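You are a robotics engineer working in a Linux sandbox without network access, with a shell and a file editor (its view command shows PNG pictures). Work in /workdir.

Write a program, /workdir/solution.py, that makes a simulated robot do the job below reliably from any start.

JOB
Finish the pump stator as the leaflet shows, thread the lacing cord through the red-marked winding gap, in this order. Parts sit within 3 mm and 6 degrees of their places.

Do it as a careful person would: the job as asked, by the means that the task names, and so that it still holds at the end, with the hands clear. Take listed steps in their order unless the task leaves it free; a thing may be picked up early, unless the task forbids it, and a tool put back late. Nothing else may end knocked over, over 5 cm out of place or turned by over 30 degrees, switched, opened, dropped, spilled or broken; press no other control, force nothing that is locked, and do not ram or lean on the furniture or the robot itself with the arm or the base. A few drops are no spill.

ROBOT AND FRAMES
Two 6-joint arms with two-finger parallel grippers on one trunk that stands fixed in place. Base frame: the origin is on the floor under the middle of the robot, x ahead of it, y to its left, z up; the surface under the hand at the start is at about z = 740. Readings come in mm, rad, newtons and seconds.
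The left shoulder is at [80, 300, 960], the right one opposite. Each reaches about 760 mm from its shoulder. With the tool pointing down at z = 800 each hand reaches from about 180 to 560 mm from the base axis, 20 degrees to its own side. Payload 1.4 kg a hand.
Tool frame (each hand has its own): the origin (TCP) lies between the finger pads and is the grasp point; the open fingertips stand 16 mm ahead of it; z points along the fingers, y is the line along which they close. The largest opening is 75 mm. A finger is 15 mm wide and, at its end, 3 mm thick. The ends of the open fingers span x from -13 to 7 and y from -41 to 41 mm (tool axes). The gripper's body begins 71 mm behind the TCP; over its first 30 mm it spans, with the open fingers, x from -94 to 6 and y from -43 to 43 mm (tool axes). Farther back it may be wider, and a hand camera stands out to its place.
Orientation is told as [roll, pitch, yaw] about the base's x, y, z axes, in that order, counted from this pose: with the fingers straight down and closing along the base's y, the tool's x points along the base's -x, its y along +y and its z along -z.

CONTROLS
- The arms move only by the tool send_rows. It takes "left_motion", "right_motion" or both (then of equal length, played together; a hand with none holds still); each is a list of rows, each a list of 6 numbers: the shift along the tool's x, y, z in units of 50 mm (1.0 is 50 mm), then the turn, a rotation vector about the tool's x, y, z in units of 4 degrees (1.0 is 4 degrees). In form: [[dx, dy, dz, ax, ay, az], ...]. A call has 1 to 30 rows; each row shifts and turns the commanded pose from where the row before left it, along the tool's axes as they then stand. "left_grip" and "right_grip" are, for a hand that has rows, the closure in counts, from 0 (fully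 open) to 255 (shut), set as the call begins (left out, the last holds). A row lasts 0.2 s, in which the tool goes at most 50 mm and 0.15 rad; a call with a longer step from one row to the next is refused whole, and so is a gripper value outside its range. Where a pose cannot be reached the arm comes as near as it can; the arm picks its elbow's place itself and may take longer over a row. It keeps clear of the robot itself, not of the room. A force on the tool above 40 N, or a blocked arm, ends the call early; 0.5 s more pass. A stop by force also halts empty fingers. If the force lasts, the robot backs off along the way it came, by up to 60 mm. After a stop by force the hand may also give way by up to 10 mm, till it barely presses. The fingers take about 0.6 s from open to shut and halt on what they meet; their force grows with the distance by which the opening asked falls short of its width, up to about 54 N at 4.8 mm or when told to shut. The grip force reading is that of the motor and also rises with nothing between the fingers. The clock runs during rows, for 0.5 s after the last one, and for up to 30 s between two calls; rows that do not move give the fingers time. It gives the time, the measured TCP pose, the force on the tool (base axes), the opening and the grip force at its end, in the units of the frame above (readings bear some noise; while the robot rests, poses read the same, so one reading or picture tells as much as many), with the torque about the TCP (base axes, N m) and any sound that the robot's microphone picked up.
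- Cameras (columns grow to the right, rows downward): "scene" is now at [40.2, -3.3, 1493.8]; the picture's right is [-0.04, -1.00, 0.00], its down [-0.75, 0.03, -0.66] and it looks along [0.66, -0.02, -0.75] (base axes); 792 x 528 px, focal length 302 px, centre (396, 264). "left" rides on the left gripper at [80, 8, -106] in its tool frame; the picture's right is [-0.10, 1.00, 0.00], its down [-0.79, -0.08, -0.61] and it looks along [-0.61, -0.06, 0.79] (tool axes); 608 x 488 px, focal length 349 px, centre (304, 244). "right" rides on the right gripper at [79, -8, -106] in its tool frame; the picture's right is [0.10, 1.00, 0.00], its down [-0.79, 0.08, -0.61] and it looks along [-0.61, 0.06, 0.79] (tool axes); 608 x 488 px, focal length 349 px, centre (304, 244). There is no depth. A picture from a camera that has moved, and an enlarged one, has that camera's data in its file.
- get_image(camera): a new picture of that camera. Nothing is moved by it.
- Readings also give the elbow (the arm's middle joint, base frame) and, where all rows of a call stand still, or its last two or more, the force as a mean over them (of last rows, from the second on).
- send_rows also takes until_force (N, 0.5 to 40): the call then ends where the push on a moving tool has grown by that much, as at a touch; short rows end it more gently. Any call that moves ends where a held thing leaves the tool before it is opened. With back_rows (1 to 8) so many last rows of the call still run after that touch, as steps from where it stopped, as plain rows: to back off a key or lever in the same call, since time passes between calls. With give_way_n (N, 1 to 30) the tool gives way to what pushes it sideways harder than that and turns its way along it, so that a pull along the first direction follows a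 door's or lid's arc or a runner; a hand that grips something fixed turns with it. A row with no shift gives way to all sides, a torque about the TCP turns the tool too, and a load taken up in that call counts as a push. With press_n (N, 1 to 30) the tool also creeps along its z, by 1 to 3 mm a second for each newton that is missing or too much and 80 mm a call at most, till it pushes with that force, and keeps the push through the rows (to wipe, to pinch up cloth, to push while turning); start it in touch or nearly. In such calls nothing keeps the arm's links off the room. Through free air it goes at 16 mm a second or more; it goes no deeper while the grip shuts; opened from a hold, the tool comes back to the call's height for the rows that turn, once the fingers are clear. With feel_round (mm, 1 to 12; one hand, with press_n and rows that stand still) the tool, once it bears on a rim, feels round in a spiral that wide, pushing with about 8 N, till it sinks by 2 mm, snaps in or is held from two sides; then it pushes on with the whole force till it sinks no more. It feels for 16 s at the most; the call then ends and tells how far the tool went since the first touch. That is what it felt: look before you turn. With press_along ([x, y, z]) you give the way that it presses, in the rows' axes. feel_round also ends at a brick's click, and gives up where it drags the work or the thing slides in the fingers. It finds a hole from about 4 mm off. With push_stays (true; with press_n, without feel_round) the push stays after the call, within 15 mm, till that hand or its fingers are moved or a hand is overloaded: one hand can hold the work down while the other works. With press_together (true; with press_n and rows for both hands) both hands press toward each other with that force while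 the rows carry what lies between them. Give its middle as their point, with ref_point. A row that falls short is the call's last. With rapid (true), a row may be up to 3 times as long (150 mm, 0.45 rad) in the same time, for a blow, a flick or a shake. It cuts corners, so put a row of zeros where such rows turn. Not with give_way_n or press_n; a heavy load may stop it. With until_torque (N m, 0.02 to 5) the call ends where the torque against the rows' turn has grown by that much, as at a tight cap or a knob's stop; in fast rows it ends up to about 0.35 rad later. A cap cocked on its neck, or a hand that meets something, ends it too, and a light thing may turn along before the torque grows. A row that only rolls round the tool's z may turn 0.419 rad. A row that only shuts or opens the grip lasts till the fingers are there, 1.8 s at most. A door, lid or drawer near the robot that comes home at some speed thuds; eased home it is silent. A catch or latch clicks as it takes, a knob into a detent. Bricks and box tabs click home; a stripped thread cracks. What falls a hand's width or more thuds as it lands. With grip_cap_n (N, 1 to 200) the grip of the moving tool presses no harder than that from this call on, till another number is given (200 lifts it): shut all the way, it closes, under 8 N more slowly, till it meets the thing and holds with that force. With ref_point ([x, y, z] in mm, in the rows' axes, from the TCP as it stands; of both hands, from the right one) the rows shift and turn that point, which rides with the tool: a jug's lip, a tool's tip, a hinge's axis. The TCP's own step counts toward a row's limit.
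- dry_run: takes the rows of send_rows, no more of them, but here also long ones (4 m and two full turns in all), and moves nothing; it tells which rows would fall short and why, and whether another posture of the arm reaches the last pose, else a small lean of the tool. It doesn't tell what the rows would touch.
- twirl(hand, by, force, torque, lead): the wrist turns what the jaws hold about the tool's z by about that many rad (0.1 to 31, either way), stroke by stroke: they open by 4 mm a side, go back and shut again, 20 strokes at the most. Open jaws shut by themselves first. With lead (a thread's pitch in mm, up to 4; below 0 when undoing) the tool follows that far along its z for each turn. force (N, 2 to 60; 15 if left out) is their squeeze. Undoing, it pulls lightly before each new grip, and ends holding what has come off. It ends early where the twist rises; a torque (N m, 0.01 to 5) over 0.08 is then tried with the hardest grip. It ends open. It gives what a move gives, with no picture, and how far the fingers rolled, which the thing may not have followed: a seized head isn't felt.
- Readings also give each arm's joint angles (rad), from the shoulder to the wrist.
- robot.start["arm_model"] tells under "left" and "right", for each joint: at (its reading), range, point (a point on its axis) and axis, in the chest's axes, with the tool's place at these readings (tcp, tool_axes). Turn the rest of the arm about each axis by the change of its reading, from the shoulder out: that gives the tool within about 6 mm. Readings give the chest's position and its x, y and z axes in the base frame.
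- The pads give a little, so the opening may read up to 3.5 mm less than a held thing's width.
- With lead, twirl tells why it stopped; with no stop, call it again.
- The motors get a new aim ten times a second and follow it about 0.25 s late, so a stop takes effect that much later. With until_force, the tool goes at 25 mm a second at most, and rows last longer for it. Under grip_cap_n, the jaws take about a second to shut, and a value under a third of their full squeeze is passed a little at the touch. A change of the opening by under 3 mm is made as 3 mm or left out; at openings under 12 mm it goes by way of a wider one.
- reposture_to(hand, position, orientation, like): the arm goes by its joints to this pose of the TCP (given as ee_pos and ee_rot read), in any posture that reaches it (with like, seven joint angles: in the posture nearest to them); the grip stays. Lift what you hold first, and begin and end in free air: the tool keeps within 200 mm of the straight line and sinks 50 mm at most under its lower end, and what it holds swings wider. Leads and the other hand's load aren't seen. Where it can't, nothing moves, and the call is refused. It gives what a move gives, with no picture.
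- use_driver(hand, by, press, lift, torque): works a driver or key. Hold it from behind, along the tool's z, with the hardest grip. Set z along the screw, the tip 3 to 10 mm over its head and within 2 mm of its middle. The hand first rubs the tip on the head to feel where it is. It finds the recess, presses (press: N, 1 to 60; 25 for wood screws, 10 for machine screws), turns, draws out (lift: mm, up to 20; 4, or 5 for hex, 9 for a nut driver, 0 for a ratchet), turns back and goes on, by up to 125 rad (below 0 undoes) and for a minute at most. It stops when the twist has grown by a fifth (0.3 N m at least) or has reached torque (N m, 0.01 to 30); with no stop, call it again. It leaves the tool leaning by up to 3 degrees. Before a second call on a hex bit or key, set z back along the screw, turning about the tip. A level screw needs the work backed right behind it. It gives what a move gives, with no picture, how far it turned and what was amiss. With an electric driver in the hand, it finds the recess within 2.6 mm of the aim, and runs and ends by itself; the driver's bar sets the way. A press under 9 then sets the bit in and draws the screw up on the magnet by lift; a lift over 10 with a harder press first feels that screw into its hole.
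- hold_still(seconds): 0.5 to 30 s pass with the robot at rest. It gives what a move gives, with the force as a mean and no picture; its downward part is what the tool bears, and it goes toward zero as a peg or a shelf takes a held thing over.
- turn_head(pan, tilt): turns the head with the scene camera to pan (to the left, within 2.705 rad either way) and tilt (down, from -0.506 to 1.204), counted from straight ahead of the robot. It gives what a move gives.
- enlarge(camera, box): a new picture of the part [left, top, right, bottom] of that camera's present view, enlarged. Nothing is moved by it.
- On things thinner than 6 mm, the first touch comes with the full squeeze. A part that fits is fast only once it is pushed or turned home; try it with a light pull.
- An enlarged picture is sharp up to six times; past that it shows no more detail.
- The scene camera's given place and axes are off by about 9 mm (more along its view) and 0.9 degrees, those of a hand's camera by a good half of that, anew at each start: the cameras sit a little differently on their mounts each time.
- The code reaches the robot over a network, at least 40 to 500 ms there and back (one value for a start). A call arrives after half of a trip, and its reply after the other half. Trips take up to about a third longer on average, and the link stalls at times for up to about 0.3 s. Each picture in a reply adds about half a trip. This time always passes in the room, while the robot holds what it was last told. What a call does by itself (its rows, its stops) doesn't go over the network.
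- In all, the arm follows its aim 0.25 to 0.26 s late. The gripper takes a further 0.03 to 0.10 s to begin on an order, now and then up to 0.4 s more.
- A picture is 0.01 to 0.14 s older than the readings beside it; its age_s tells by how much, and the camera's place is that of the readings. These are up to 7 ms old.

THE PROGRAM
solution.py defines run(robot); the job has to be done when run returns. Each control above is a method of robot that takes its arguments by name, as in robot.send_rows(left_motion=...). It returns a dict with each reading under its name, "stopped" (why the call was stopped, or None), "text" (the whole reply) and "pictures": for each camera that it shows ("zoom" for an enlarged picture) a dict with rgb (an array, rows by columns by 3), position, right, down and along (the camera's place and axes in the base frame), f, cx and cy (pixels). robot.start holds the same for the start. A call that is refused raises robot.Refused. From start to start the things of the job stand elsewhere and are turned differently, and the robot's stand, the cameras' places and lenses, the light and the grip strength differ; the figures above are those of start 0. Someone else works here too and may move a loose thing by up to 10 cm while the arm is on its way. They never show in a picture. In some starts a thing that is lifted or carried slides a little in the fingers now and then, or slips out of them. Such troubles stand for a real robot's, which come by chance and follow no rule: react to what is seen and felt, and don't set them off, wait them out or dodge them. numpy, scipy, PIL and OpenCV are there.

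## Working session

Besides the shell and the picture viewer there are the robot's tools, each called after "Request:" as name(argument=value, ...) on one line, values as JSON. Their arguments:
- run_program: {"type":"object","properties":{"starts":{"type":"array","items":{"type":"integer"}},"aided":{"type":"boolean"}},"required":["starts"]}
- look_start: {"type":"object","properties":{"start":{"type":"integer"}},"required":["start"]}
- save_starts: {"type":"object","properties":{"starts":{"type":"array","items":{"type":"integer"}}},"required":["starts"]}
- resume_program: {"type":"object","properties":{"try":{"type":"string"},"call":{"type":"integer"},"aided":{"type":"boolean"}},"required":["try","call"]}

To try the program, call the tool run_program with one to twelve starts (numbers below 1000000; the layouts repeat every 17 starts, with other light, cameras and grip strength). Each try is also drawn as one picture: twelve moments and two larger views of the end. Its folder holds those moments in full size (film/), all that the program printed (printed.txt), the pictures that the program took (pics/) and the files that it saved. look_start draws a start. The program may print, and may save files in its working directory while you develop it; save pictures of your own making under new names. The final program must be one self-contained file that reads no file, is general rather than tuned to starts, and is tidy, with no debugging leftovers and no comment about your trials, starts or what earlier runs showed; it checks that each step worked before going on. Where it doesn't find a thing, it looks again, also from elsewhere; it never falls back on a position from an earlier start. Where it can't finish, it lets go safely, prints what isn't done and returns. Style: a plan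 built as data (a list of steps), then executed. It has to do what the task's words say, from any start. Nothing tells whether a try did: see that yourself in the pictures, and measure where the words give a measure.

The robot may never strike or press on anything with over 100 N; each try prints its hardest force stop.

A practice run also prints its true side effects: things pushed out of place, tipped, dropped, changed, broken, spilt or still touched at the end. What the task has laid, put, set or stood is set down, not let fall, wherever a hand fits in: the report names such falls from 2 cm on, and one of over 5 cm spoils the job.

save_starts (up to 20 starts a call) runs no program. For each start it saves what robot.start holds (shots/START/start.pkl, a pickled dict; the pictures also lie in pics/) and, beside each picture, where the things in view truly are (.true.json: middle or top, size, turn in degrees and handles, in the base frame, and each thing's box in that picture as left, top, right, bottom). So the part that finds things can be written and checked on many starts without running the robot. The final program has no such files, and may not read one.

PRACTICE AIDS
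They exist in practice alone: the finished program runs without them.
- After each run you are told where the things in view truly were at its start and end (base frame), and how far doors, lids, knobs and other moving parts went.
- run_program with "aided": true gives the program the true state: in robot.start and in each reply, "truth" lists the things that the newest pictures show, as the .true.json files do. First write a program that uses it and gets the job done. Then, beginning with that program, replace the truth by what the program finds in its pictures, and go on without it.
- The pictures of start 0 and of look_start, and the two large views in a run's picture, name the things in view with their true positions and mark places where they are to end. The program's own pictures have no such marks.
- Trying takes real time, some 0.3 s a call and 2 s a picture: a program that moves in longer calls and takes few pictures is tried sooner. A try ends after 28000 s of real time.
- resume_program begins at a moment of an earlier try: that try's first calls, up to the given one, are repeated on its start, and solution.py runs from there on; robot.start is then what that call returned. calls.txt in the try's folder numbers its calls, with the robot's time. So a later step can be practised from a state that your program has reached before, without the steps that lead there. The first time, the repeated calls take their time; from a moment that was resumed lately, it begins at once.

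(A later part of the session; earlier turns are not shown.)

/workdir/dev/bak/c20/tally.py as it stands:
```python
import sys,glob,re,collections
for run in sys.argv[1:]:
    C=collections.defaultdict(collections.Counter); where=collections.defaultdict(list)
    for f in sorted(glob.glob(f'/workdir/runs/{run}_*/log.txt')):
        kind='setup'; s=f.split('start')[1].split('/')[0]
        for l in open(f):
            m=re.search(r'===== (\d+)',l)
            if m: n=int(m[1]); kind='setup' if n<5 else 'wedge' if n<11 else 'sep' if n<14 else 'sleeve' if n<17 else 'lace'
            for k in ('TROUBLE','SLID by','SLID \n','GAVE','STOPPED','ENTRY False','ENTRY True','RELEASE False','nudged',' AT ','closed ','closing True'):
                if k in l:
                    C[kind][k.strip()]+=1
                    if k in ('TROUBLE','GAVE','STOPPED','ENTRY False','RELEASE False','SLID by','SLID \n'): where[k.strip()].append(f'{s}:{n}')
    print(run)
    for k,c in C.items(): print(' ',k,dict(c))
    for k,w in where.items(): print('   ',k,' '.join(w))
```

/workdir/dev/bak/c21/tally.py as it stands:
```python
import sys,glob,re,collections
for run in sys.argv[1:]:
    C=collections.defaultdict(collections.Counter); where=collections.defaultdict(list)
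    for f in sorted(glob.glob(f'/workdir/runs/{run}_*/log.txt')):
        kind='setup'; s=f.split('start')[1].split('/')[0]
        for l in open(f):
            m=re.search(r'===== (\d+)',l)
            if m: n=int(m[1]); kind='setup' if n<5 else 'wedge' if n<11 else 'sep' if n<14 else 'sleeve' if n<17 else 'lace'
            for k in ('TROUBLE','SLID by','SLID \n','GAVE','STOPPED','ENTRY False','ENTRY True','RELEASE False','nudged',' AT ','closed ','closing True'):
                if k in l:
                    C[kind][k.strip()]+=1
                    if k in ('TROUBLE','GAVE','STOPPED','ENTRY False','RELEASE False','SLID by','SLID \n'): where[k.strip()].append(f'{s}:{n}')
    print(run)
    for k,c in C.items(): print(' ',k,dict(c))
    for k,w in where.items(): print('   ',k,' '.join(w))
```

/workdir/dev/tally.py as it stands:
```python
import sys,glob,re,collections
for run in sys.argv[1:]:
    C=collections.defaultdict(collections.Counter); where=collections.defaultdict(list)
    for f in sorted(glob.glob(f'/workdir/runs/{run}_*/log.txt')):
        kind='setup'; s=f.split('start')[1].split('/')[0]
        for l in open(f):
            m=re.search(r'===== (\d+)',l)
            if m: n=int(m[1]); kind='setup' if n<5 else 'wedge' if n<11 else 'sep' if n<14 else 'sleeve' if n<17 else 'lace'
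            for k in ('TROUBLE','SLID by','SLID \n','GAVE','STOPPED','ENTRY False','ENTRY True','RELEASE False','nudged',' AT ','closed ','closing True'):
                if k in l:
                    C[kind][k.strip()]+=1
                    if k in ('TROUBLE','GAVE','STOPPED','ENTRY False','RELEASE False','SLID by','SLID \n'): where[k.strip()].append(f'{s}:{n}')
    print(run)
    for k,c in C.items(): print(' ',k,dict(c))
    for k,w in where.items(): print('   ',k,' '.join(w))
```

Request:
run_program(starts=[415,406,416,417,418,420,421,422,424,425,426,432], aided=true)

```text
start 415: the program ran to its end; ended at 337 s after 189 calls; force stops 0; side effects: none; picture: runs/072_start415/film.png
truly, at the start (base frame, mm): slot wedge middle [446.0, 465.0, 779.0], turned -90.0 degrees; slot wedge middle [446.0, 429.0, 779.0], turned -90.0 degrees; slot wedge middle [446.0, 393.0, 779.0], turned -90.0 degrees; slot wedge middle [446.0, 357.0, 779.0], turned -90.0 degrees; slot wedge middle [446.0, 321.0, 779.0], turned -90.0 degrees; slot wedge middle [446.0, 285.0, 779.0], turned -90.0 degrees; phase separator middle [425.0, -100.0, 766.0], turned -90.0 degrees; phase separator middle [425.0, -148.0, 766.0], turned -90.0 degrees; phase separator middle [425.0, -196.0, 766.0], turned -90.0 degrees; red lead sleeve middle [425.0, -282.0, 782.0], turned -90.0 degrees; yellow lead sleeve middle [425.0, -319.0, 782.0], turned -90.0 degrees; blue lead sleeve middle [425.0, -245.0, 782.0], turned -90.0 degrees; lacing cord middle [400.0, 45.0, 773.0]; red-marked winding gap top [454.0, 104.0, 843.0], turned -45.0 degrees; lacing bodkin middle [419.0, -19.0, 755.0], turned -89.0 degrees; pump stator leaflet middle [764.0, 241.0, 873.0], turned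 -82.0 degrees
truly, at the end (base frame, mm): slot wedge middle [446.0, 465.0, 779.0], turned -90.0 degrees; slot wedge middle [446.0, 429.0, 779.0], turned -90.0 degrees; slot wedge middle [446.0, 393.0, 779.0], turned -90.0 degrees; slot wedge middle [446.0, 357.0, 779.0], turned -90.0 degrees; slot wedge middle [446.0, 321.0, 779.0], turned -90.0 degrees; slot wedge middle [446.0, 285.0, 779.0], turned -90.0 degrees; phase separator middle [425.0, -100.0, 766.0], turned -90.0 degrees; phase separator middle [425.0, -148.0, 766.0], turned -90.0 degrees; phase separator middle [425.0, -196.0, 766.0], turned -90.0 degrees; red lead sleeve middle [425.0, -282.0, 782.0], turned -90.0 degrees; yellow lead sleeve middle [425.0, -319.0, 782.0], turned -90.0 degrees; blue lead sleeve middle [425.0, -245.0, 782.0], turned -90.0 degrees; lacing cord middle [418.0, 128.0, 822.0]; red-marked winding gap top [454.0, 104.0, 843.0], turned -45.0 degrees; yellow patch lead middle [400.0, 649.0, 743.0]; lacing bodkin middle [386.0, 212.0, 741.0], turned -135.0 degrees

start 406: the program ran to its end; ended at 327 s after 159 calls; force stops 0; side effects: none; picture: runs/072_start406/film.png
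truly, at the start (base frame, mm): slot wedge middle [496.0, 365.0, 779.0], turned -90.0 degrees; slot wedge middle [496.0, 329.0, 779.0], turned -90.0 degrees; slot wedge middle [496.0, 293.0, 779.0], turned -90.0 degrees; slot wedge middle [496.0, 257.0, 779.0], turned -90.0 degrees; slot wedge middle [496.0, 221.0, 779.0], turned -90.0 degrees; slot wedge middle [496.0, 185.0, 779.0], turned -90.0 degrees; phase separator middle [475.0, -200.0, 766.0], turned -90.0 degrees; phase separator middle [475.0, -248.0, 766.0], turned -90.0 degrees; phase separator middle [475.0, -296.0, 766.0], turned -90.0 degrees; red lead sleeve middle [475.0, -382.0, 782.0], turned -90.0 degrees; yellow lead sleeve middle [475.0, -419.0, 782.0], turned -90.0 degrees; blue lead sleeve middle [475.0, -345.0, 782.0], turned -90.0 degrees; lacing cord middle [451.0, -55.0, 773.0]; red-marked winding gap top [504.0, 4.0, 843.0], turned -45.0 degrees; yellow patch lead middle [450.0, 549.0, 743.0]; blue patch lead middle [550.0, 549.0, 743.0]
truly, at the end (base frame, mm): slot wedge middle [496.0, 365.0, 779.0], turned -90.0 degrees; slot wedge middle [496.0, 329.0, 779.0], turned -90.0 degrees; slot wedge middle [496.0, 293.0, 779.0], turned -90.0 degrees; slot wedge middle [496.0, 257.0, 779.0], turned -90.0 degrees; slot wedge middle [496.0, 221.0, 779.0], turned -90.0 degrees; slot wedge middle [496.0, 185.0, 779.0], turned -90.0 degrees; phase separator middle [475.0, -200.0, 766.0], turned -90.0 degrees; phase separator middle [475.0, -248.0, 766.0], turned -90.0 degrees; phase separator middle [475.0, -296.0, 766.0], turned -90.0 degrees; red lead sleeve middle [475.0, -382.0, 782.0], turned -90.0 degrees; yellow lead sleeve middle [475.0, -419.0, 782.0], turned -90.0 degrees;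 blue lead sleeve middle [475.0, -345.0, 782.0], turned -90.0 degrees; lacing cord middle [473.0, 33.0, 823.0]; red-marked winding gap top [504.0, 4.0, 843.0], turned -45.0 degrees; yellow patch lead middle [450.0, 549.0, 743.0]; yellow plug middle [424.0, 660.0, 746.0], turned 0.0 degrees

start 416: the program ran to its end; ended at 345 s after 163 calls; force stops 0; side effects: none; picture: runs/072_start416/film.png
truly, at the start (base frame, mm): slot wedge middle [546.0, 315.0, 779.0], turned -90.0 degrees; slot wedge middle [546.0, 279.0, 779.0], turned -90.0 degrees; slot wedge middle [546.0, 243.0, 779.0], turned -90.0 degrees; slot wedge middle [546.0, 207.0, 779.0], turned -90.0 degrees; slot wedge middle [546.0, 171.0, 779.0], turned -90.0 degrees; slot wedge middle [546.0, 135.0, 779.0], turned -90.0 degrees; phase separator middle [525.0, -250.0, 766.0], turned -90.0 degrees; phase separator middle [525.0, -298.0, 766.0], turned -90.0 degrees; phase separator middle [525.0, -346.0, 766.0], turned -90.0 degrees; red lead sleeve middle [525.0, -432.0, 782.0], turned -90.0 degrees; yellow lead sleeve middle [525.0, -469.0, 782.0], turned -90.0 degrees; blue lead sleeve middle [525.0, -395.0, 782.0], turned -90.0 degrees; lacing cord middle [501.0, -105.0, 772.0]; red-marked winding gap top [554.0, -46.0, 843.0], turned -45.0 degrees; yellow patch lead middle [500.0, 499.0, 743.0]; blue patch lead middle [600.0, 499.0, 743.0]
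truly, at the end (base frame, mm): slot wedge middle [546.0, 315.0, 779.0], turned -90.0 degrees; slot wedge middle [546.0, 279.0, 779.0], turned -90.0 degrees; slot wedge middle [546.0, 243.0, 779.0], turned -90.0 degrees; slot wedge middle [546.0, 207.0, 779.0], turned -90.0 degrees; slot wedge middle [546.0, 171.0, 779.0], turned -90.0 degrees; slot wedge middle [546.0, 135.0, 779.0], turned -90.0 degrees; phase separator middle [525.0, -250.0, 766.0], turned -90.0 degrees; phase separator middle [525.0, -298.0, 766.0], turned -90.0 degrees; phase separator middle [525.0, -346.0, 766.0], turned -90.0 degrees; red lead sleeve middle [525.0, -432.0, 782.0], turned -90.0 degrees; yellow lead sleeve middle [525.0, -469.0, 782.0], turned -90.0 degrees; blue lead sleeve middle [525.0, -395.0, 782.0], turned -90.0 degrees; lacing cord middle [523.0, -15.0, 824.0]; red-marked winding gap top [554.0, -46.0, 843.0], turned -45.0 degrees; yellow patch lead middle [500.0, 499.0, 743.0]; yellow plug middle [474.0, 610.0, 746.0], turned 0.0 degrees

start 417: the program ran to its end; ended at 332 s after 153 calls; force stops 0; side effects: none; picture: runs/072_start417/film.png
truly, at the start (base frame, mm): slot wedge middle [496.0, 365.0, 779.0], turned -90.0 degrees; slot wedge middle [496.0, 329.0, 779.0], turned -90.0 degrees; slot wedge middle [496.0, 293.0, 779.0], turned -90.0 degrees; slot wedge middle [496.0, 257.0, 779.0], turned -90.0 degrees; slot wedge middle [496.0, 221.0, 779.0], turned -90.0 degrees; slot wedge middle [496.0, 185.0, 779.0], turned -90.0 degrees; phase separator middle [475.0, -200.0, 766.0], turned -90.0 degrees; phase separator middle [475.0, -248.0, 766.0], turned -90.0 degrees; phase separator middle [475.0, -296.0, 766.0], turned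 -90.0 degrees; red lead sleeve middle [475.0, -382.0, 782.0], turned -90.0 degrees; yellow lead sleeve middle [475.0, -419.0, 782.0], turned -90.0 degrees; blue lead sleeve middle [475.0, -345.0, 782.0], turned -90.0 degrees; lacing cord middle [452.0, -54.0, 772.0]; red-marked winding gap top [504.0, 4.0, 843.0], turned -45.0 degrees; lacing bodkin middle [474.0, -108.0, 755.0], turned -86.0 degrees; yellow patch lead middle [450.0, 549.0, 743.0]
truly, at the end (base frame, mm): slot wedge middle [496.0, 365.0, 779.0], turned -90.0 degrees; slot wedge middle [496.0, 329.0, 779.0], turned -90.0 degrees; slot wedge middle [496.0, 293.0, 779.0], turned -90.0 degrees; slot wedge middle [496.0, 257.0, 779.0], turned -90.0 degrees; slot wedge middle [496.0, 221.0, 779.0], turned -90.0 degrees; slot wedge middle [496.0, 185.0, 779.0], turned -90.0 degrees; phase separator middle [475.0, -200.0, 766.0], turned -90.0 degrees; phase separator middle [475.0, -248.0, 766.0], turned -90.0 degrees; phase separator middle [475.0, -296.0, 766.0], turned -90.0 degrees; red lead sleeve middle [475.0, -382.0, 782.0], turned -90.0 degrees; yellow lead sleeve middle [475.0, -419.0, 782.0], turned -90.0 degrees; blue lead sleeve middle [475.0, -345.0, 782.0], turned -90.0 degrees; lacing cord middle [473.0, 33.0, 823.0]; red-marked winding gap top [504.0, 4.0, 843.0], turned -45.0 degrees; yellow patch lead middle [450.0, 549.0, 743.0]; yellow plug middle [424.0, 660.0, 746.0], turned 0.0 degrees

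start 418: the program ran to its end; ended at 340 s after 160 calls; force stops 0; side effects: none; picture: runs/072_start418/film.png
truly, at the start (base frame, mm): slot wedge middle [496.0, 265.0, 779.0], turned -90.0 degrees; slot wedge middle [496.0, 229.0, 779.0], turned -90.0 degrees; slot wedge middle [496.0, 193.0, 779.0], turned -90.0 degrees; slot wedge middle [496.0, 157.0, 779.0], turned -90.0 degrees; slot wedge middle [496.0, 121.0, 779.0], turned -90.0 degrees; slot wedge middle [496.0, 85.0, 779.0], turned -90.0 degrees; phase separator middle [475.0, -300.0, 766.0], turned -90.0 degrees; phase separator middle [475.0, -348.0, 766.0], turned -90.0 degrees; phase separator middle [475.0, -396.0, 766.0], turned -90.0 degrees; red lead sleeve middle [475.0, -482.0, 782.0], turned -90.0 degrees; yellow lead sleeve middle [475.0, -519.0, 782.0], turned -90.0 degrees; blue lead sleeve middle [475.0, -445.0, 782.0], turned -90.0 degrees; lacing cord middle [451.0, -154.0, 772.0]; red-marked winding gap top [504.0, -96.0, 843.0], turned -45.0 degrees; lacing bodkin middle [475.0, -207.0, 755.0], turned -91.0 degrees; yellow patch lead middle [450.0, 449.0, 743.0]
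truly, at the end (base frame, mm): slot wedge middle [496.0, 265.0, 779.0], turned -90.0 degrees; slot wedge middle [496.0, 229.0, 779.0], turned -90.0 degrees; slot wedge middle [496.0, 193.0, 779.0], turned -90.0 degrees; slot wedge middle [496.0, 157.0, 779.0], turned -90.0 degrees; slot wedge middle [496.0, 121.0, 779.0], turned -90.0 degrees; slot wedge middle [496.0, 85.0, 779.0], turned -90.0 degrees; phase separator middle [475.0, -300.0, 766.0], turned -90.0 degrees; phase separator middle [475.0, -348.0, 766.0], turned -90.0 degrees; phase separator middle [475.0, -396.0, 766.0], turned -90.0 degrees; red lead sleeve middle [475.0, -482.0, 782.0], turned -90.0 degrees; yellow lead sleeve middle [475.0, -519.0, 782.0], turned -90.0 degrees; blue lead sleeve middle [475.0, -445.0, 782.0], turned -90.0 degrees; lacing cord middle [473.0, -67.0, 823.0]; red-marked winding gap top [504.0, -96.0, 843.0], turned -45.0 degrees; yellow patch lead middle [450.0, 449.0, 743.0]; yellow plug middle [424.0, 560.0, 746.0], turned 0.0 degrees

start 420: the program ran to its end; ended at 469 s after 183 calls; force stops 0; side effects: none; picture: runs/072_start420/film.png
truly, at the start (base frame, mm): slot wedge middle [496.0, 415.0, 779.0], turned -90.0 degrees; slot wedge middle [496.0, 379.0, 779.0], turned -90.0 degrees; slot wedge middle [496.0, 343.0, 779.0], turned -90.0 degrees; slot wedge middle [496.0, 307.0, 779.0], turned -90.0 degrees; slot wedge middle [496.0, 271.0, 779.0], turned -90.0 degrees; slot wedge middle [496.0, 235.0, 779.0], turned -90.0 degrees; phase separator middle [475.0, -150.0, 766.0], turned -90.0 degrees; phase separator middle [475.0, -198.0, 766.0], turned -90.0 degrees; phase separator middle [475.0, -246.0, 766.0], turned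 -90.0 degrees; red lead sleeve middle [475.0, -332.0, 782.0], turned -90.0 degrees; yellow lead sleeve middle [475.0, -369.0, 782.0], turned -90.0 degrees; blue lead sleeve middle [475.0, -295.0, 782.0], turned -90.0 degrees; lacing cord middle [452.0, -4.0, 772.0]; red-marked winding gap top [504.0, 54.0, 843.0], turned -45.0 degrees; yellow patch lead middle [450.0, 599.0, 743.0]; yellow plug middle [424.0, 710.0, 746.0], turned 0.0 degrees
truly, at the end (base frame, mm): slot wedge middle [496.0, 415.0, 779.0], turned -90.0 degrees; slot wedge middle [496.0, 379.0, 779.0], turned -90.0 degrees; slot wedge middle [496.0, 343.0, 779.0], turned -90.0 degrees; slot wedge middle [496.0, 307.0, 779.0], turned -90.0 degrees; slot wedge middle [496.0, 271.0, 779.0], turned -90.0 degrees; slot wedge middle [496.0, 235.0, 779.0], turned -90.0 degrees; phase separator middle [475.0, -150.0, 766.0], turned -90.0 degrees; phase separator middle [475.0, -198.0, 766.0], turned -90.0 degrees; phase separator middle [475.0, -246.0, 766.0], turned -90.0 degrees; red lead sleeve middle [475.0, -332.0, 782.0], turned -90.0 degrees; yellow lead sleeve middle [475.0, -369.0, 782.0], turned -90.0 degrees; blue lead sleeve middle [475.0, -295.0, 782.0], turned -90.0 degrees; lacing cord middle [473.0, 77.0, 823.0]; red-marked winding gap top [504.0, 54.0, 843.0], turned -45.0 degrees; yellow patch lead middle [450.0, 599.0, 743.0]; yellow plug middle [424.0, 710.0, 746.0], turned 0.0 degrees

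start 421: the program ran to its end; ended at 396 s after 159 calls; force stops 0; side effects: none; picture: runs/072_start421/film.png
truly, at the start (base frame, mm): slot wedge middle [496.0, 365.0, 779.0], turned -90.0 degrees; slot wedge middle [496.0, 329.0, 779.0], turned -90.0 degrees; slot wedge middle [496.0, 293.0, 779.0], turned -90.0 degrees; slot wedge middle [496.0, 257.0, 779.0], turned -90.0 degrees; slot wedge middle [496.0, 221.0, 779.0], turned -90.0 degrees; slot wedge middle [496.0, 185.0, 779.0], turned -90.0 degrees; phase separator middle [475.0, -200.0, 766.0], turned -90.0 degrees; phase separator middle [475.0, -248.0, 766.0], turned -90.0 degrees; phase separator middle [475.0, -296.0, 766.0], turned -90.0 degrees; yellow lead sleeve middle [475.0, -419.0, 782.0], turned -90.0 degrees; blue lead sleeve middle [475.0, -345.0, 782.0], turned -90.0 degrees; lacing cord middle [451.0, -54.0, 772.0]; red-marked winding gap top [504.0, 4.0, 843.0], turned -45.0 degrees; lacing bodkin middle [474.0, -102.0, 755.0], turned -95.0 degrees; yellow patch lead middle [450.0, 549.0, 743.0]; blue patch lead middle [550.0, 549.0, 743.0]
truly, at the end (base frame, mm): slot wedge middle [496.0, 365.0, 779.0], turned -90.0 degrees; slot wedge middle [496.0, 329.0, 779.0], turned -90.0 degrees; slot wedge middle [496.0, 293.0, 779.0], turned -90.0 degrees; slot wedge middle [496.0, 257.0, 779.0], turned -90.0 degrees; slot wedge middle [496.0, 221.0, 779.0], turned -90.0 degrees; slot wedge middle [496.0, 185.0, 779.0], turned -90.0 degrees; phase separator middle [475.0, -200.0, 766.0], turned -90.0 degrees; phase separator middle [475.0, -248.0, 766.0], turned -90.0 degrees; phase separator middle [475.0, -296.0, 766.0], turned -90.0 degrees; red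 lead sleeve middle [475.0, -382.0, 782.0], turned -90.0 degrees; yellow lead sleeve middle [475.0, -419.0, 782.0], turned -90.0 degrees; blue lead sleeve middle [475.0, -345.0, 782.0], turned -90.0 degrees; lacing cord middle [470.0, 35.0, 823.0]; red-marked winding gap top [504.0, 4.0, 843.0], turned -45.0 degrees; yellow patch lead middle [450.0, 549.0, 743.0]; yellow plug middle [424.0, 660.0, 746.0], turned 0.0 degrees

start 422: the program ran to its end; ended at 348 s after 154 calls; force stops 0; side effects: none; picture: runs/072_start422/film.png
truly, at the start (base frame, mm): slot wedge middle [546.0, 315.0, 779.0], turned -90.0 degrees; slot wedge middle [546.0, 279.0, 779.0], turned -90.0 degrees; slot wedge middle [546.0, 243.0, 779.0], turned -90.0 degrees; slot wedge middle [546.0, 207.0, 779.0], turned -90.0 degrees; slot wedge middle [546.0, 171.0, 779.0], turned -90.0 degrees; slot wedge middle [546.0, 135.0, 779.0], turned -90.0 degrees; phase separator middle [525.0, -250.0, 766.0], turned -90.0 degrees; phase separator middle [525.0, -298.0, 766.0], turned -90.0 degrees; phase separator middle [525.0, -346.0, 766.0], turned -90.0 degrees; red lead sleeve middle [525.0, -432.0, 782.0], turned -90.0 degrees; yellow lead sleeve middle [525.0, -469.0, 782.0], turned -90.0 degrees; lacing cord middle [503.0, -103.0, 772.0]; red-marked winding gap top [554.0, -46.0, 843.0], turned -45.0 degrees; lacing bodkin middle [533.0, -153.0, 755.0], turned -92.0 degrees; yellow patch lead middle [500.0, 499.0, 743.0]; blue patch lead middle [600.0, 499.0, 743.0]
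truly, at the end (base frame, mm): slot wedge middle [546.0, 315.0, 779.0], turned -90.0 degrees; slot wedge middle [546.0, 279.0, 779.0], turned -90.0 degrees; slot wedge middle [546.0, 243.0, 779.0], turned -90.0 degrees; slot wedge middle [546.0, 207.0, 779.0], turned -90.0 degrees; slot wedge middle [546.0, 171.0, 779.0], turned -90.0 degrees; slot wedge middle [546.0, 135.0, 779.0], turned -90.0 degrees; phase separator middle [525.0, -250.0, 766.0], turned -90.0 degrees; phase separator middle [525.0, -298.0, 766.0], turned -90.0 degrees; phase separator middle [525.0, -346.0, 766.0], turned -90.0 degrees; red lead sleeve middle [525.0, -432.0, 782.0], turned -90.0 degrees; yellow lead sleeve middle [525.0, -469.0, 782.0], turned -90.0 degrees; blue lead sleeve middle [525.0, -395.0, 782.0], turned -90.0 degrees; lacing cord middle [523.0, -17.0, 823.0]; red-marked winding gap top [554.0, -46.0, 843.0], turned -45.0 degrees; yellow patch lead middle [500.0, 499.0, 743.0]; yellow plug middle [474.0, 610.0, 746.0], turned 0.0 degrees

start 424: the program ran to its end; ended at 521 s after 197 calls; force stops 0; side effects: none; picture: runs/072_start424/film.png
truly, at the start (base frame, mm): slot wedge middle [446.0, 465.0, 779.0], turned -90.0 degrees; slot wedge middle [446.0, 429.0, 779.0], turned -90.0 degrees; slot wedge middle [446.0, 393.0, 779.0], turned -90.0 degrees; slot wedge middle [446.0, 357.0, 779.0], turned -90.0 degrees; slot wedge middle [446.0, 321.0, 779.0], turned -90.0 degrees; slot wedge middle [446.0, 285.0, 779.0], turned -90.0 degrees; phase separator middle [425.0, -100.0, 766.0], turned -90.0 degrees; phase separator middle [425.0, -148.0, 766.0], turned -90.0 degrees; phase separator middle [425.0, -196.0, 766.0], turned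 -90.0 degrees; red lead sleeve middle [425.0, -282.0, 782.0], turned -90.0 degrees; yellow lead sleeve middle [425.0, -319.0, 782.0], turned -90.0 degrees; blue lead sleeve middle [425.0, -245.0, 782.0], turned -90.0 degrees; lacing cord middle [406.0, 47.0, 772.0]; red-marked winding gap top [454.0, 104.0, 843.0], turned -45.0 degrees; lacing bodkin middle [443.0, -6.0, 742.0], turned -90.0 degrees; blue patch lead middle [500.0, 649.0, 743.0]
truly, at the end (base frame, mm): slot wedge middle [446.0, 465.0, 779.0], turned -90.0 degrees; slot wedge middle [446.0, 429.0, 779.0], turned -90.0 degrees; slot wedge middle [446.0, 393.0, 779.0], turned -90.0 degrees; slot wedge middle [446.0, 357.0, 779.0], turned -90.0 degrees; slot wedge middle [446.0, 321.0, 779.0], turned -90.0 degrees; slot wedge middle [446.0, 285.0, 779.0], turned -90.0 degrees; phase separator middle [425.0, -100.0, 766.0], turned -90.0 degrees; phase separator middle [425.0, -148.0, 766.0], turned -90.0 degrees; phase separator middle [425.0, -196.0, 766.0], turned -90.0 degrees; red lead sleeve middle [425.0, -282.0, 782.0], turned -90.0 degrees; yellow lead sleeve middle [425.0, -319.0, 782.0], turned -90.0 degrees; blue lead sleeve middle [425.0, -245.0, 782.0], turned -90.0 degrees; lacing cord middle [419.0, 128.0, 823.0]; red-marked winding gap top [454.0, 104.0, 843.0], turned -45.0 degrees; lacing bodkin middle [380.0, 219.0, 741.0], turned -117.0 degrees; yellow patch lead middle [400.0, 649.0, 743.0]

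start 425: the program ran to its end; ended at 358 s after 157 calls; force stops 0; side effects: none; picture: runs/072_start425/film.png
truly, at the start (base frame, mm): slot wedge middle [546.0, 365.0, 779.0], turned -90.0 degrees; slot wedge middle [546.0, 329.0, 779.0], turned -90.0 degrees; slot wedge middle [546.0, 293.0, 779.0], turned -90.0 degrees; slot wedge middle [546.0, 257.0, 779.0], turned -90.0 degrees; slot wedge middle [546.0, 221.0, 779.0], turned -90.0 degrees; slot wedge middle [546.0, 185.0, 779.0], turned -90.0 degrees; phase separator middle [525.0, -200.0, 766.0], turned -90.0 degrees; phase separator middle [525.0, -248.0, 766.0], turned -90.0 degrees; phase separator middle [525.0, -296.0, 766.0], turned -90.0 degrees; red lead sleeve middle [525.0, -382.0, 782.0], turned -90.0 degrees; yellow lead sleeve middle [525.0, -419.0, 782.0], turned -90.0 degrees; blue lead sleeve middle [525.0, -345.0, 782.0], turned -90.0 degrees; lacing cord middle [500.0, -54.0, 772.0]; red-marked winding gap top [554.0, 4.0, 843.0], turned -45.0 degrees; yellow patch lead middle [500.0, 549.0, 743.0]; blue patch lead middle [600.0, 549.0, 743.0]
truly, at the end (base frame, mm): slot wedge middle [546.0, 365.0, 779.0], turned -90.0 degrees; slot wedge middle [546.0, 329.0, 779.0], turned -90.0 degrees; slot wedge middle [546.0, 293.0, 779.0], turned -90.0 degrees; slot wedge middle [546.0, 257.0, 779.0], turned -90.0 degrees; slot wedge middle [546.0, 221.0, 779.0], turned -90.0 degrees; slot wedge middle [546.0, 185.0, 779.0], turned -90.0 degrees; phase separator middle [525.0, -200.0, 766.0], turned -90.0 degrees; phase separator middle [525.0, -248.0, 766.0], turned -90.0 degrees; phase separator middle [525.0, -296.0, 766.0], turned -90.0 degrees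; red lead sleeve middle [525.0, -382.0, 782.0], turned -90.0 degrees; yellow lead sleeve middle [525.0, -419.0, 782.0], turned -90.0 degrees; blue lead sleeve middle [525.0, -345.0, 782.0], turned -90.0 degrees; lacing cord middle [524.0, 25.0, 823.0]; red-marked winding gap top [554.0, 4.0, 843.0], turned -45.0 degrees; yellow patch lead middle [500.0, 549.0, 743.0]; yellow plug middle [474.0, 660.0, 746.0], turned 0.0 degrees

start 426: the program ran to its end; ended at 357 s after 182 calls; force stops 0; side effects: none; picture: runs/072_start426/film.png
truly, at the start (base frame, mm): slot wedge middle [496.0, 365.0, 779.0], turned -90.0 degrees; slot wedge middle [496.0, 329.0, 779.0], turned -90.0 degrees; slot wedge middle [496.0, 293.0, 779.0], turned -90.0 degrees; slot wedge middle [496.0, 257.0, 779.0], turned -90.0 degrees; slot wedge middle [496.0, 221.0, 779.0], turned -90.0 degrees; slot wedge middle [496.0, 185.0, 779.0], turned -90.0 degrees; phase separator middle [475.0, -200.0, 766.0], turned -90.0 degrees; phase separator middle [475.0, -248.0, 766.0], turned -90.0 degrees; phase separator middle [475.0, -296.0, 766.0], turned -90.0 degrees; red lead sleeve middle [475.0, -382.0, 782.0], turned -90.0 degrees; yellow lead sleeve middle [475.0, -419.0, 782.0], turned -90.0 degrees; blue lead sleeve middle [475.0, -345.0, 782.0], turned -90.0 degrees; lacing cord middle [454.0, -55.0, 772.0]; red-marked winding gap top [504.0, 4.0, 843.0], turned -45.0 degrees; lacing bodkin middle [488.0, -113.0, 746.0], turned -91.0 degrees; yellow patch lead middle [450.0, 549.0, 743.0]
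truly, at the end (base frame, mm): slot wedge middle [496.0, 365.0, 779.0], turned -90.0 degrees; slot wedge middle [496.0, 329.0, 779.0], turned -90.0 degrees; slot wedge middle [496.0, 293.0, 779.0], turned -90.0 degrees; slot wedge middle [496.0, 257.0, 779.0], turned -90.0 degrees; slot wedge middle [496.0, 221.0, 779.0], turned -90.0 degrees; slot wedge middle [496.0, 185.0, 779.0], turned -90.0 degrees; phase separator middle [475.0, -200.0, 766.0], turned -90.0 degrees; phase separator middle [475.0, -248.0, 766.0], turned -90.0 degrees; phase separator middle [475.0, -296.0, 766.0], turned -90.0 degrees; red lead sleeve middle [475.0, -382.0, 782.0], turned -90.0 degrees; yellow lead sleeve middle [475.0, -419.0, 782.0], turned -90.0 degrees; blue lead sleeve middle [475.0, -345.0, 782.0], turned -90.0 degrees; lacing cord middle [472.0, 27.0, 823.0]; red-marked winding gap top [504.0, 4.0, 843.0], turned -45.0 degrees; yellow patch lead middle [450.0, 549.0, 743.0]; yellow plug middle [424.0, 660.0, 746.0], turned 0.0 degrees

start 432: the program ran to its end; ended at 325 s after 162 calls; force stops 0; side effects: none; picture: runs/072_start432/film.png
truly, at the start (base frame, mm): slot wedge middle [446.0, 465.0, 779.0], turned -90.0 degrees; slot wedge middle [446.0, 429.0, 779.0], turned -90.0 degrees; slot wedge middle [446.0, 393.0, 779.0], turned -90.0 degrees; slot wedge middle [446.0, 357.0, 779.0], turned -90.0 degrees; slot wedge middle [446.0, 321.0, 779.0], turned -90.0 degrees; slot wedge middle [446.0, 285.0, 779.0], turned -90.0 degrees; phase separator middle [425.0, -100.0, 766.0], turned -90.0 degrees; phase separator middle [425.0, -148.0, 766.0], turned -90.0 degrees; phase separator middle [425.0, -196.0, 766.0], turned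 -90.0 degrees; red lead sleeve middle [425.0, -282.0, 782.0], turned -90.0 degrees; yellow lead sleeve middle [425.0, -319.0, 782.0], turned -90.0 degrees; blue lead sleeve middle [425.0, -245.0, 782.0], turned -90.0 degrees; lacing cord middle [400.0, 45.0, 773.0]; red-marked winding gap top [454.0, 104.0, 843.0], turned -45.0 degrees; lacing bodkin middle [419.0, -19.0, 755.0], turned -89.0 degrees; pump stator leaflet middle [764.0, 241.0, 873.0], turned -82.0 degrees
truly, at the end (base frame, mm): slot wedge middle [446.0, 465.0, 779.0], turned -90.0 degrees; slot wedge middle [446.0, 429.0, 779.0], turned -90.0 degrees; slot wedge middle [446.0, 393.0, 779.0], turned -90.0 degrees; slot wedge middle [446.0, 357.0, 779.0], turned -90.0 degrees; slot wedge middle [446.0, 321.0, 779.0], turned -90.0 degrees; slot wedge middle [446.0, 285.0, 779.0], turned -90.0 degrees; phase separator middle [425.0, -100.0, 766.0], turned -90.0 degrees; phase separator middle [425.0, -148.0, 766.0], turned -90.0 degrees; phase separator middle [425.0, -196.0, 766.0], turned -90.0 degrees; red lead sleeve middle [425.0, -282.0, 782.0], turned -90.0 degrees; yellow lead sleeve middle [425.0, -319.0, 782.0], turned -90.0 degrees; blue lead sleeve middle [425.0, -245.0, 782.0], turned -90.0 degrees; lacing cord middle [421.0, 125.0, 822.0]; red-marked winding gap top [454.0, 104.0, 843.0], turned -45.0 degrees; yellow patch lead middle [400.0, 649.0, 743.0]; lacing bodkin middle [386.0, 211.0, 741.0], turned -119.0 degrees
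```

```bash
cd /workdir/dev; ./py mstat.py 072 2>&1 | head -60; ./py tally.py 072 2>&1 | head -40; ls ../runs | tail -15; du -sh /workdir
```

```text
bodkin {'SURET': 12, 'ENTRYT': 12, 'RELEASET': 12} {}
   high 12 viewed 12 accepted 12 own [0.9 2.7 3.7 4.1] both [0.9 3.1 3.8 4.2]
   mouth 28 viewed 28 accepted 27 own [0.9 2.1 2.6 2.8] both [0.7 1.9 3.  4.3]
   in 24 viewed 24 accepted 20 own [0.8 2.  3.3 3.4] both [0.8 1.4 2.4 3.3]
072
  lace {'closed': 24, 'AT': 16, 'ENTRY True': 12, 'nudged': 1}
071_start410
071_start411
071_start415
072_start406
072_start415
072_start416
072_start417
072_start418
072_start420
072_start421
072_start422
072_start424
072_start425
072_start426
072_start432
1.6G	/workdir
```

```bash
cd /workdir; rm -rf runs/*/{ov,cp,pics}; du -sh /workdir runs dev shots 2>/dev/null; cd dev; mkdir -p bak/c22; cp geom.py vision.py shapes.py body.py arm.py bench.py eyes.py grips.py hands.py work.py lace.py job.py bak/c22/; ./py build.py /workdir/solution.py | grep -v ^unused | head -20; wc /workdir/solution.py; cp /workdir/solution.py bak/final_073.py
```

```text
975M	/workdir
never used: []
self.? : []
long lines: [] lines 2610
  2610  16805 134052 /workdir/solution.py
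```

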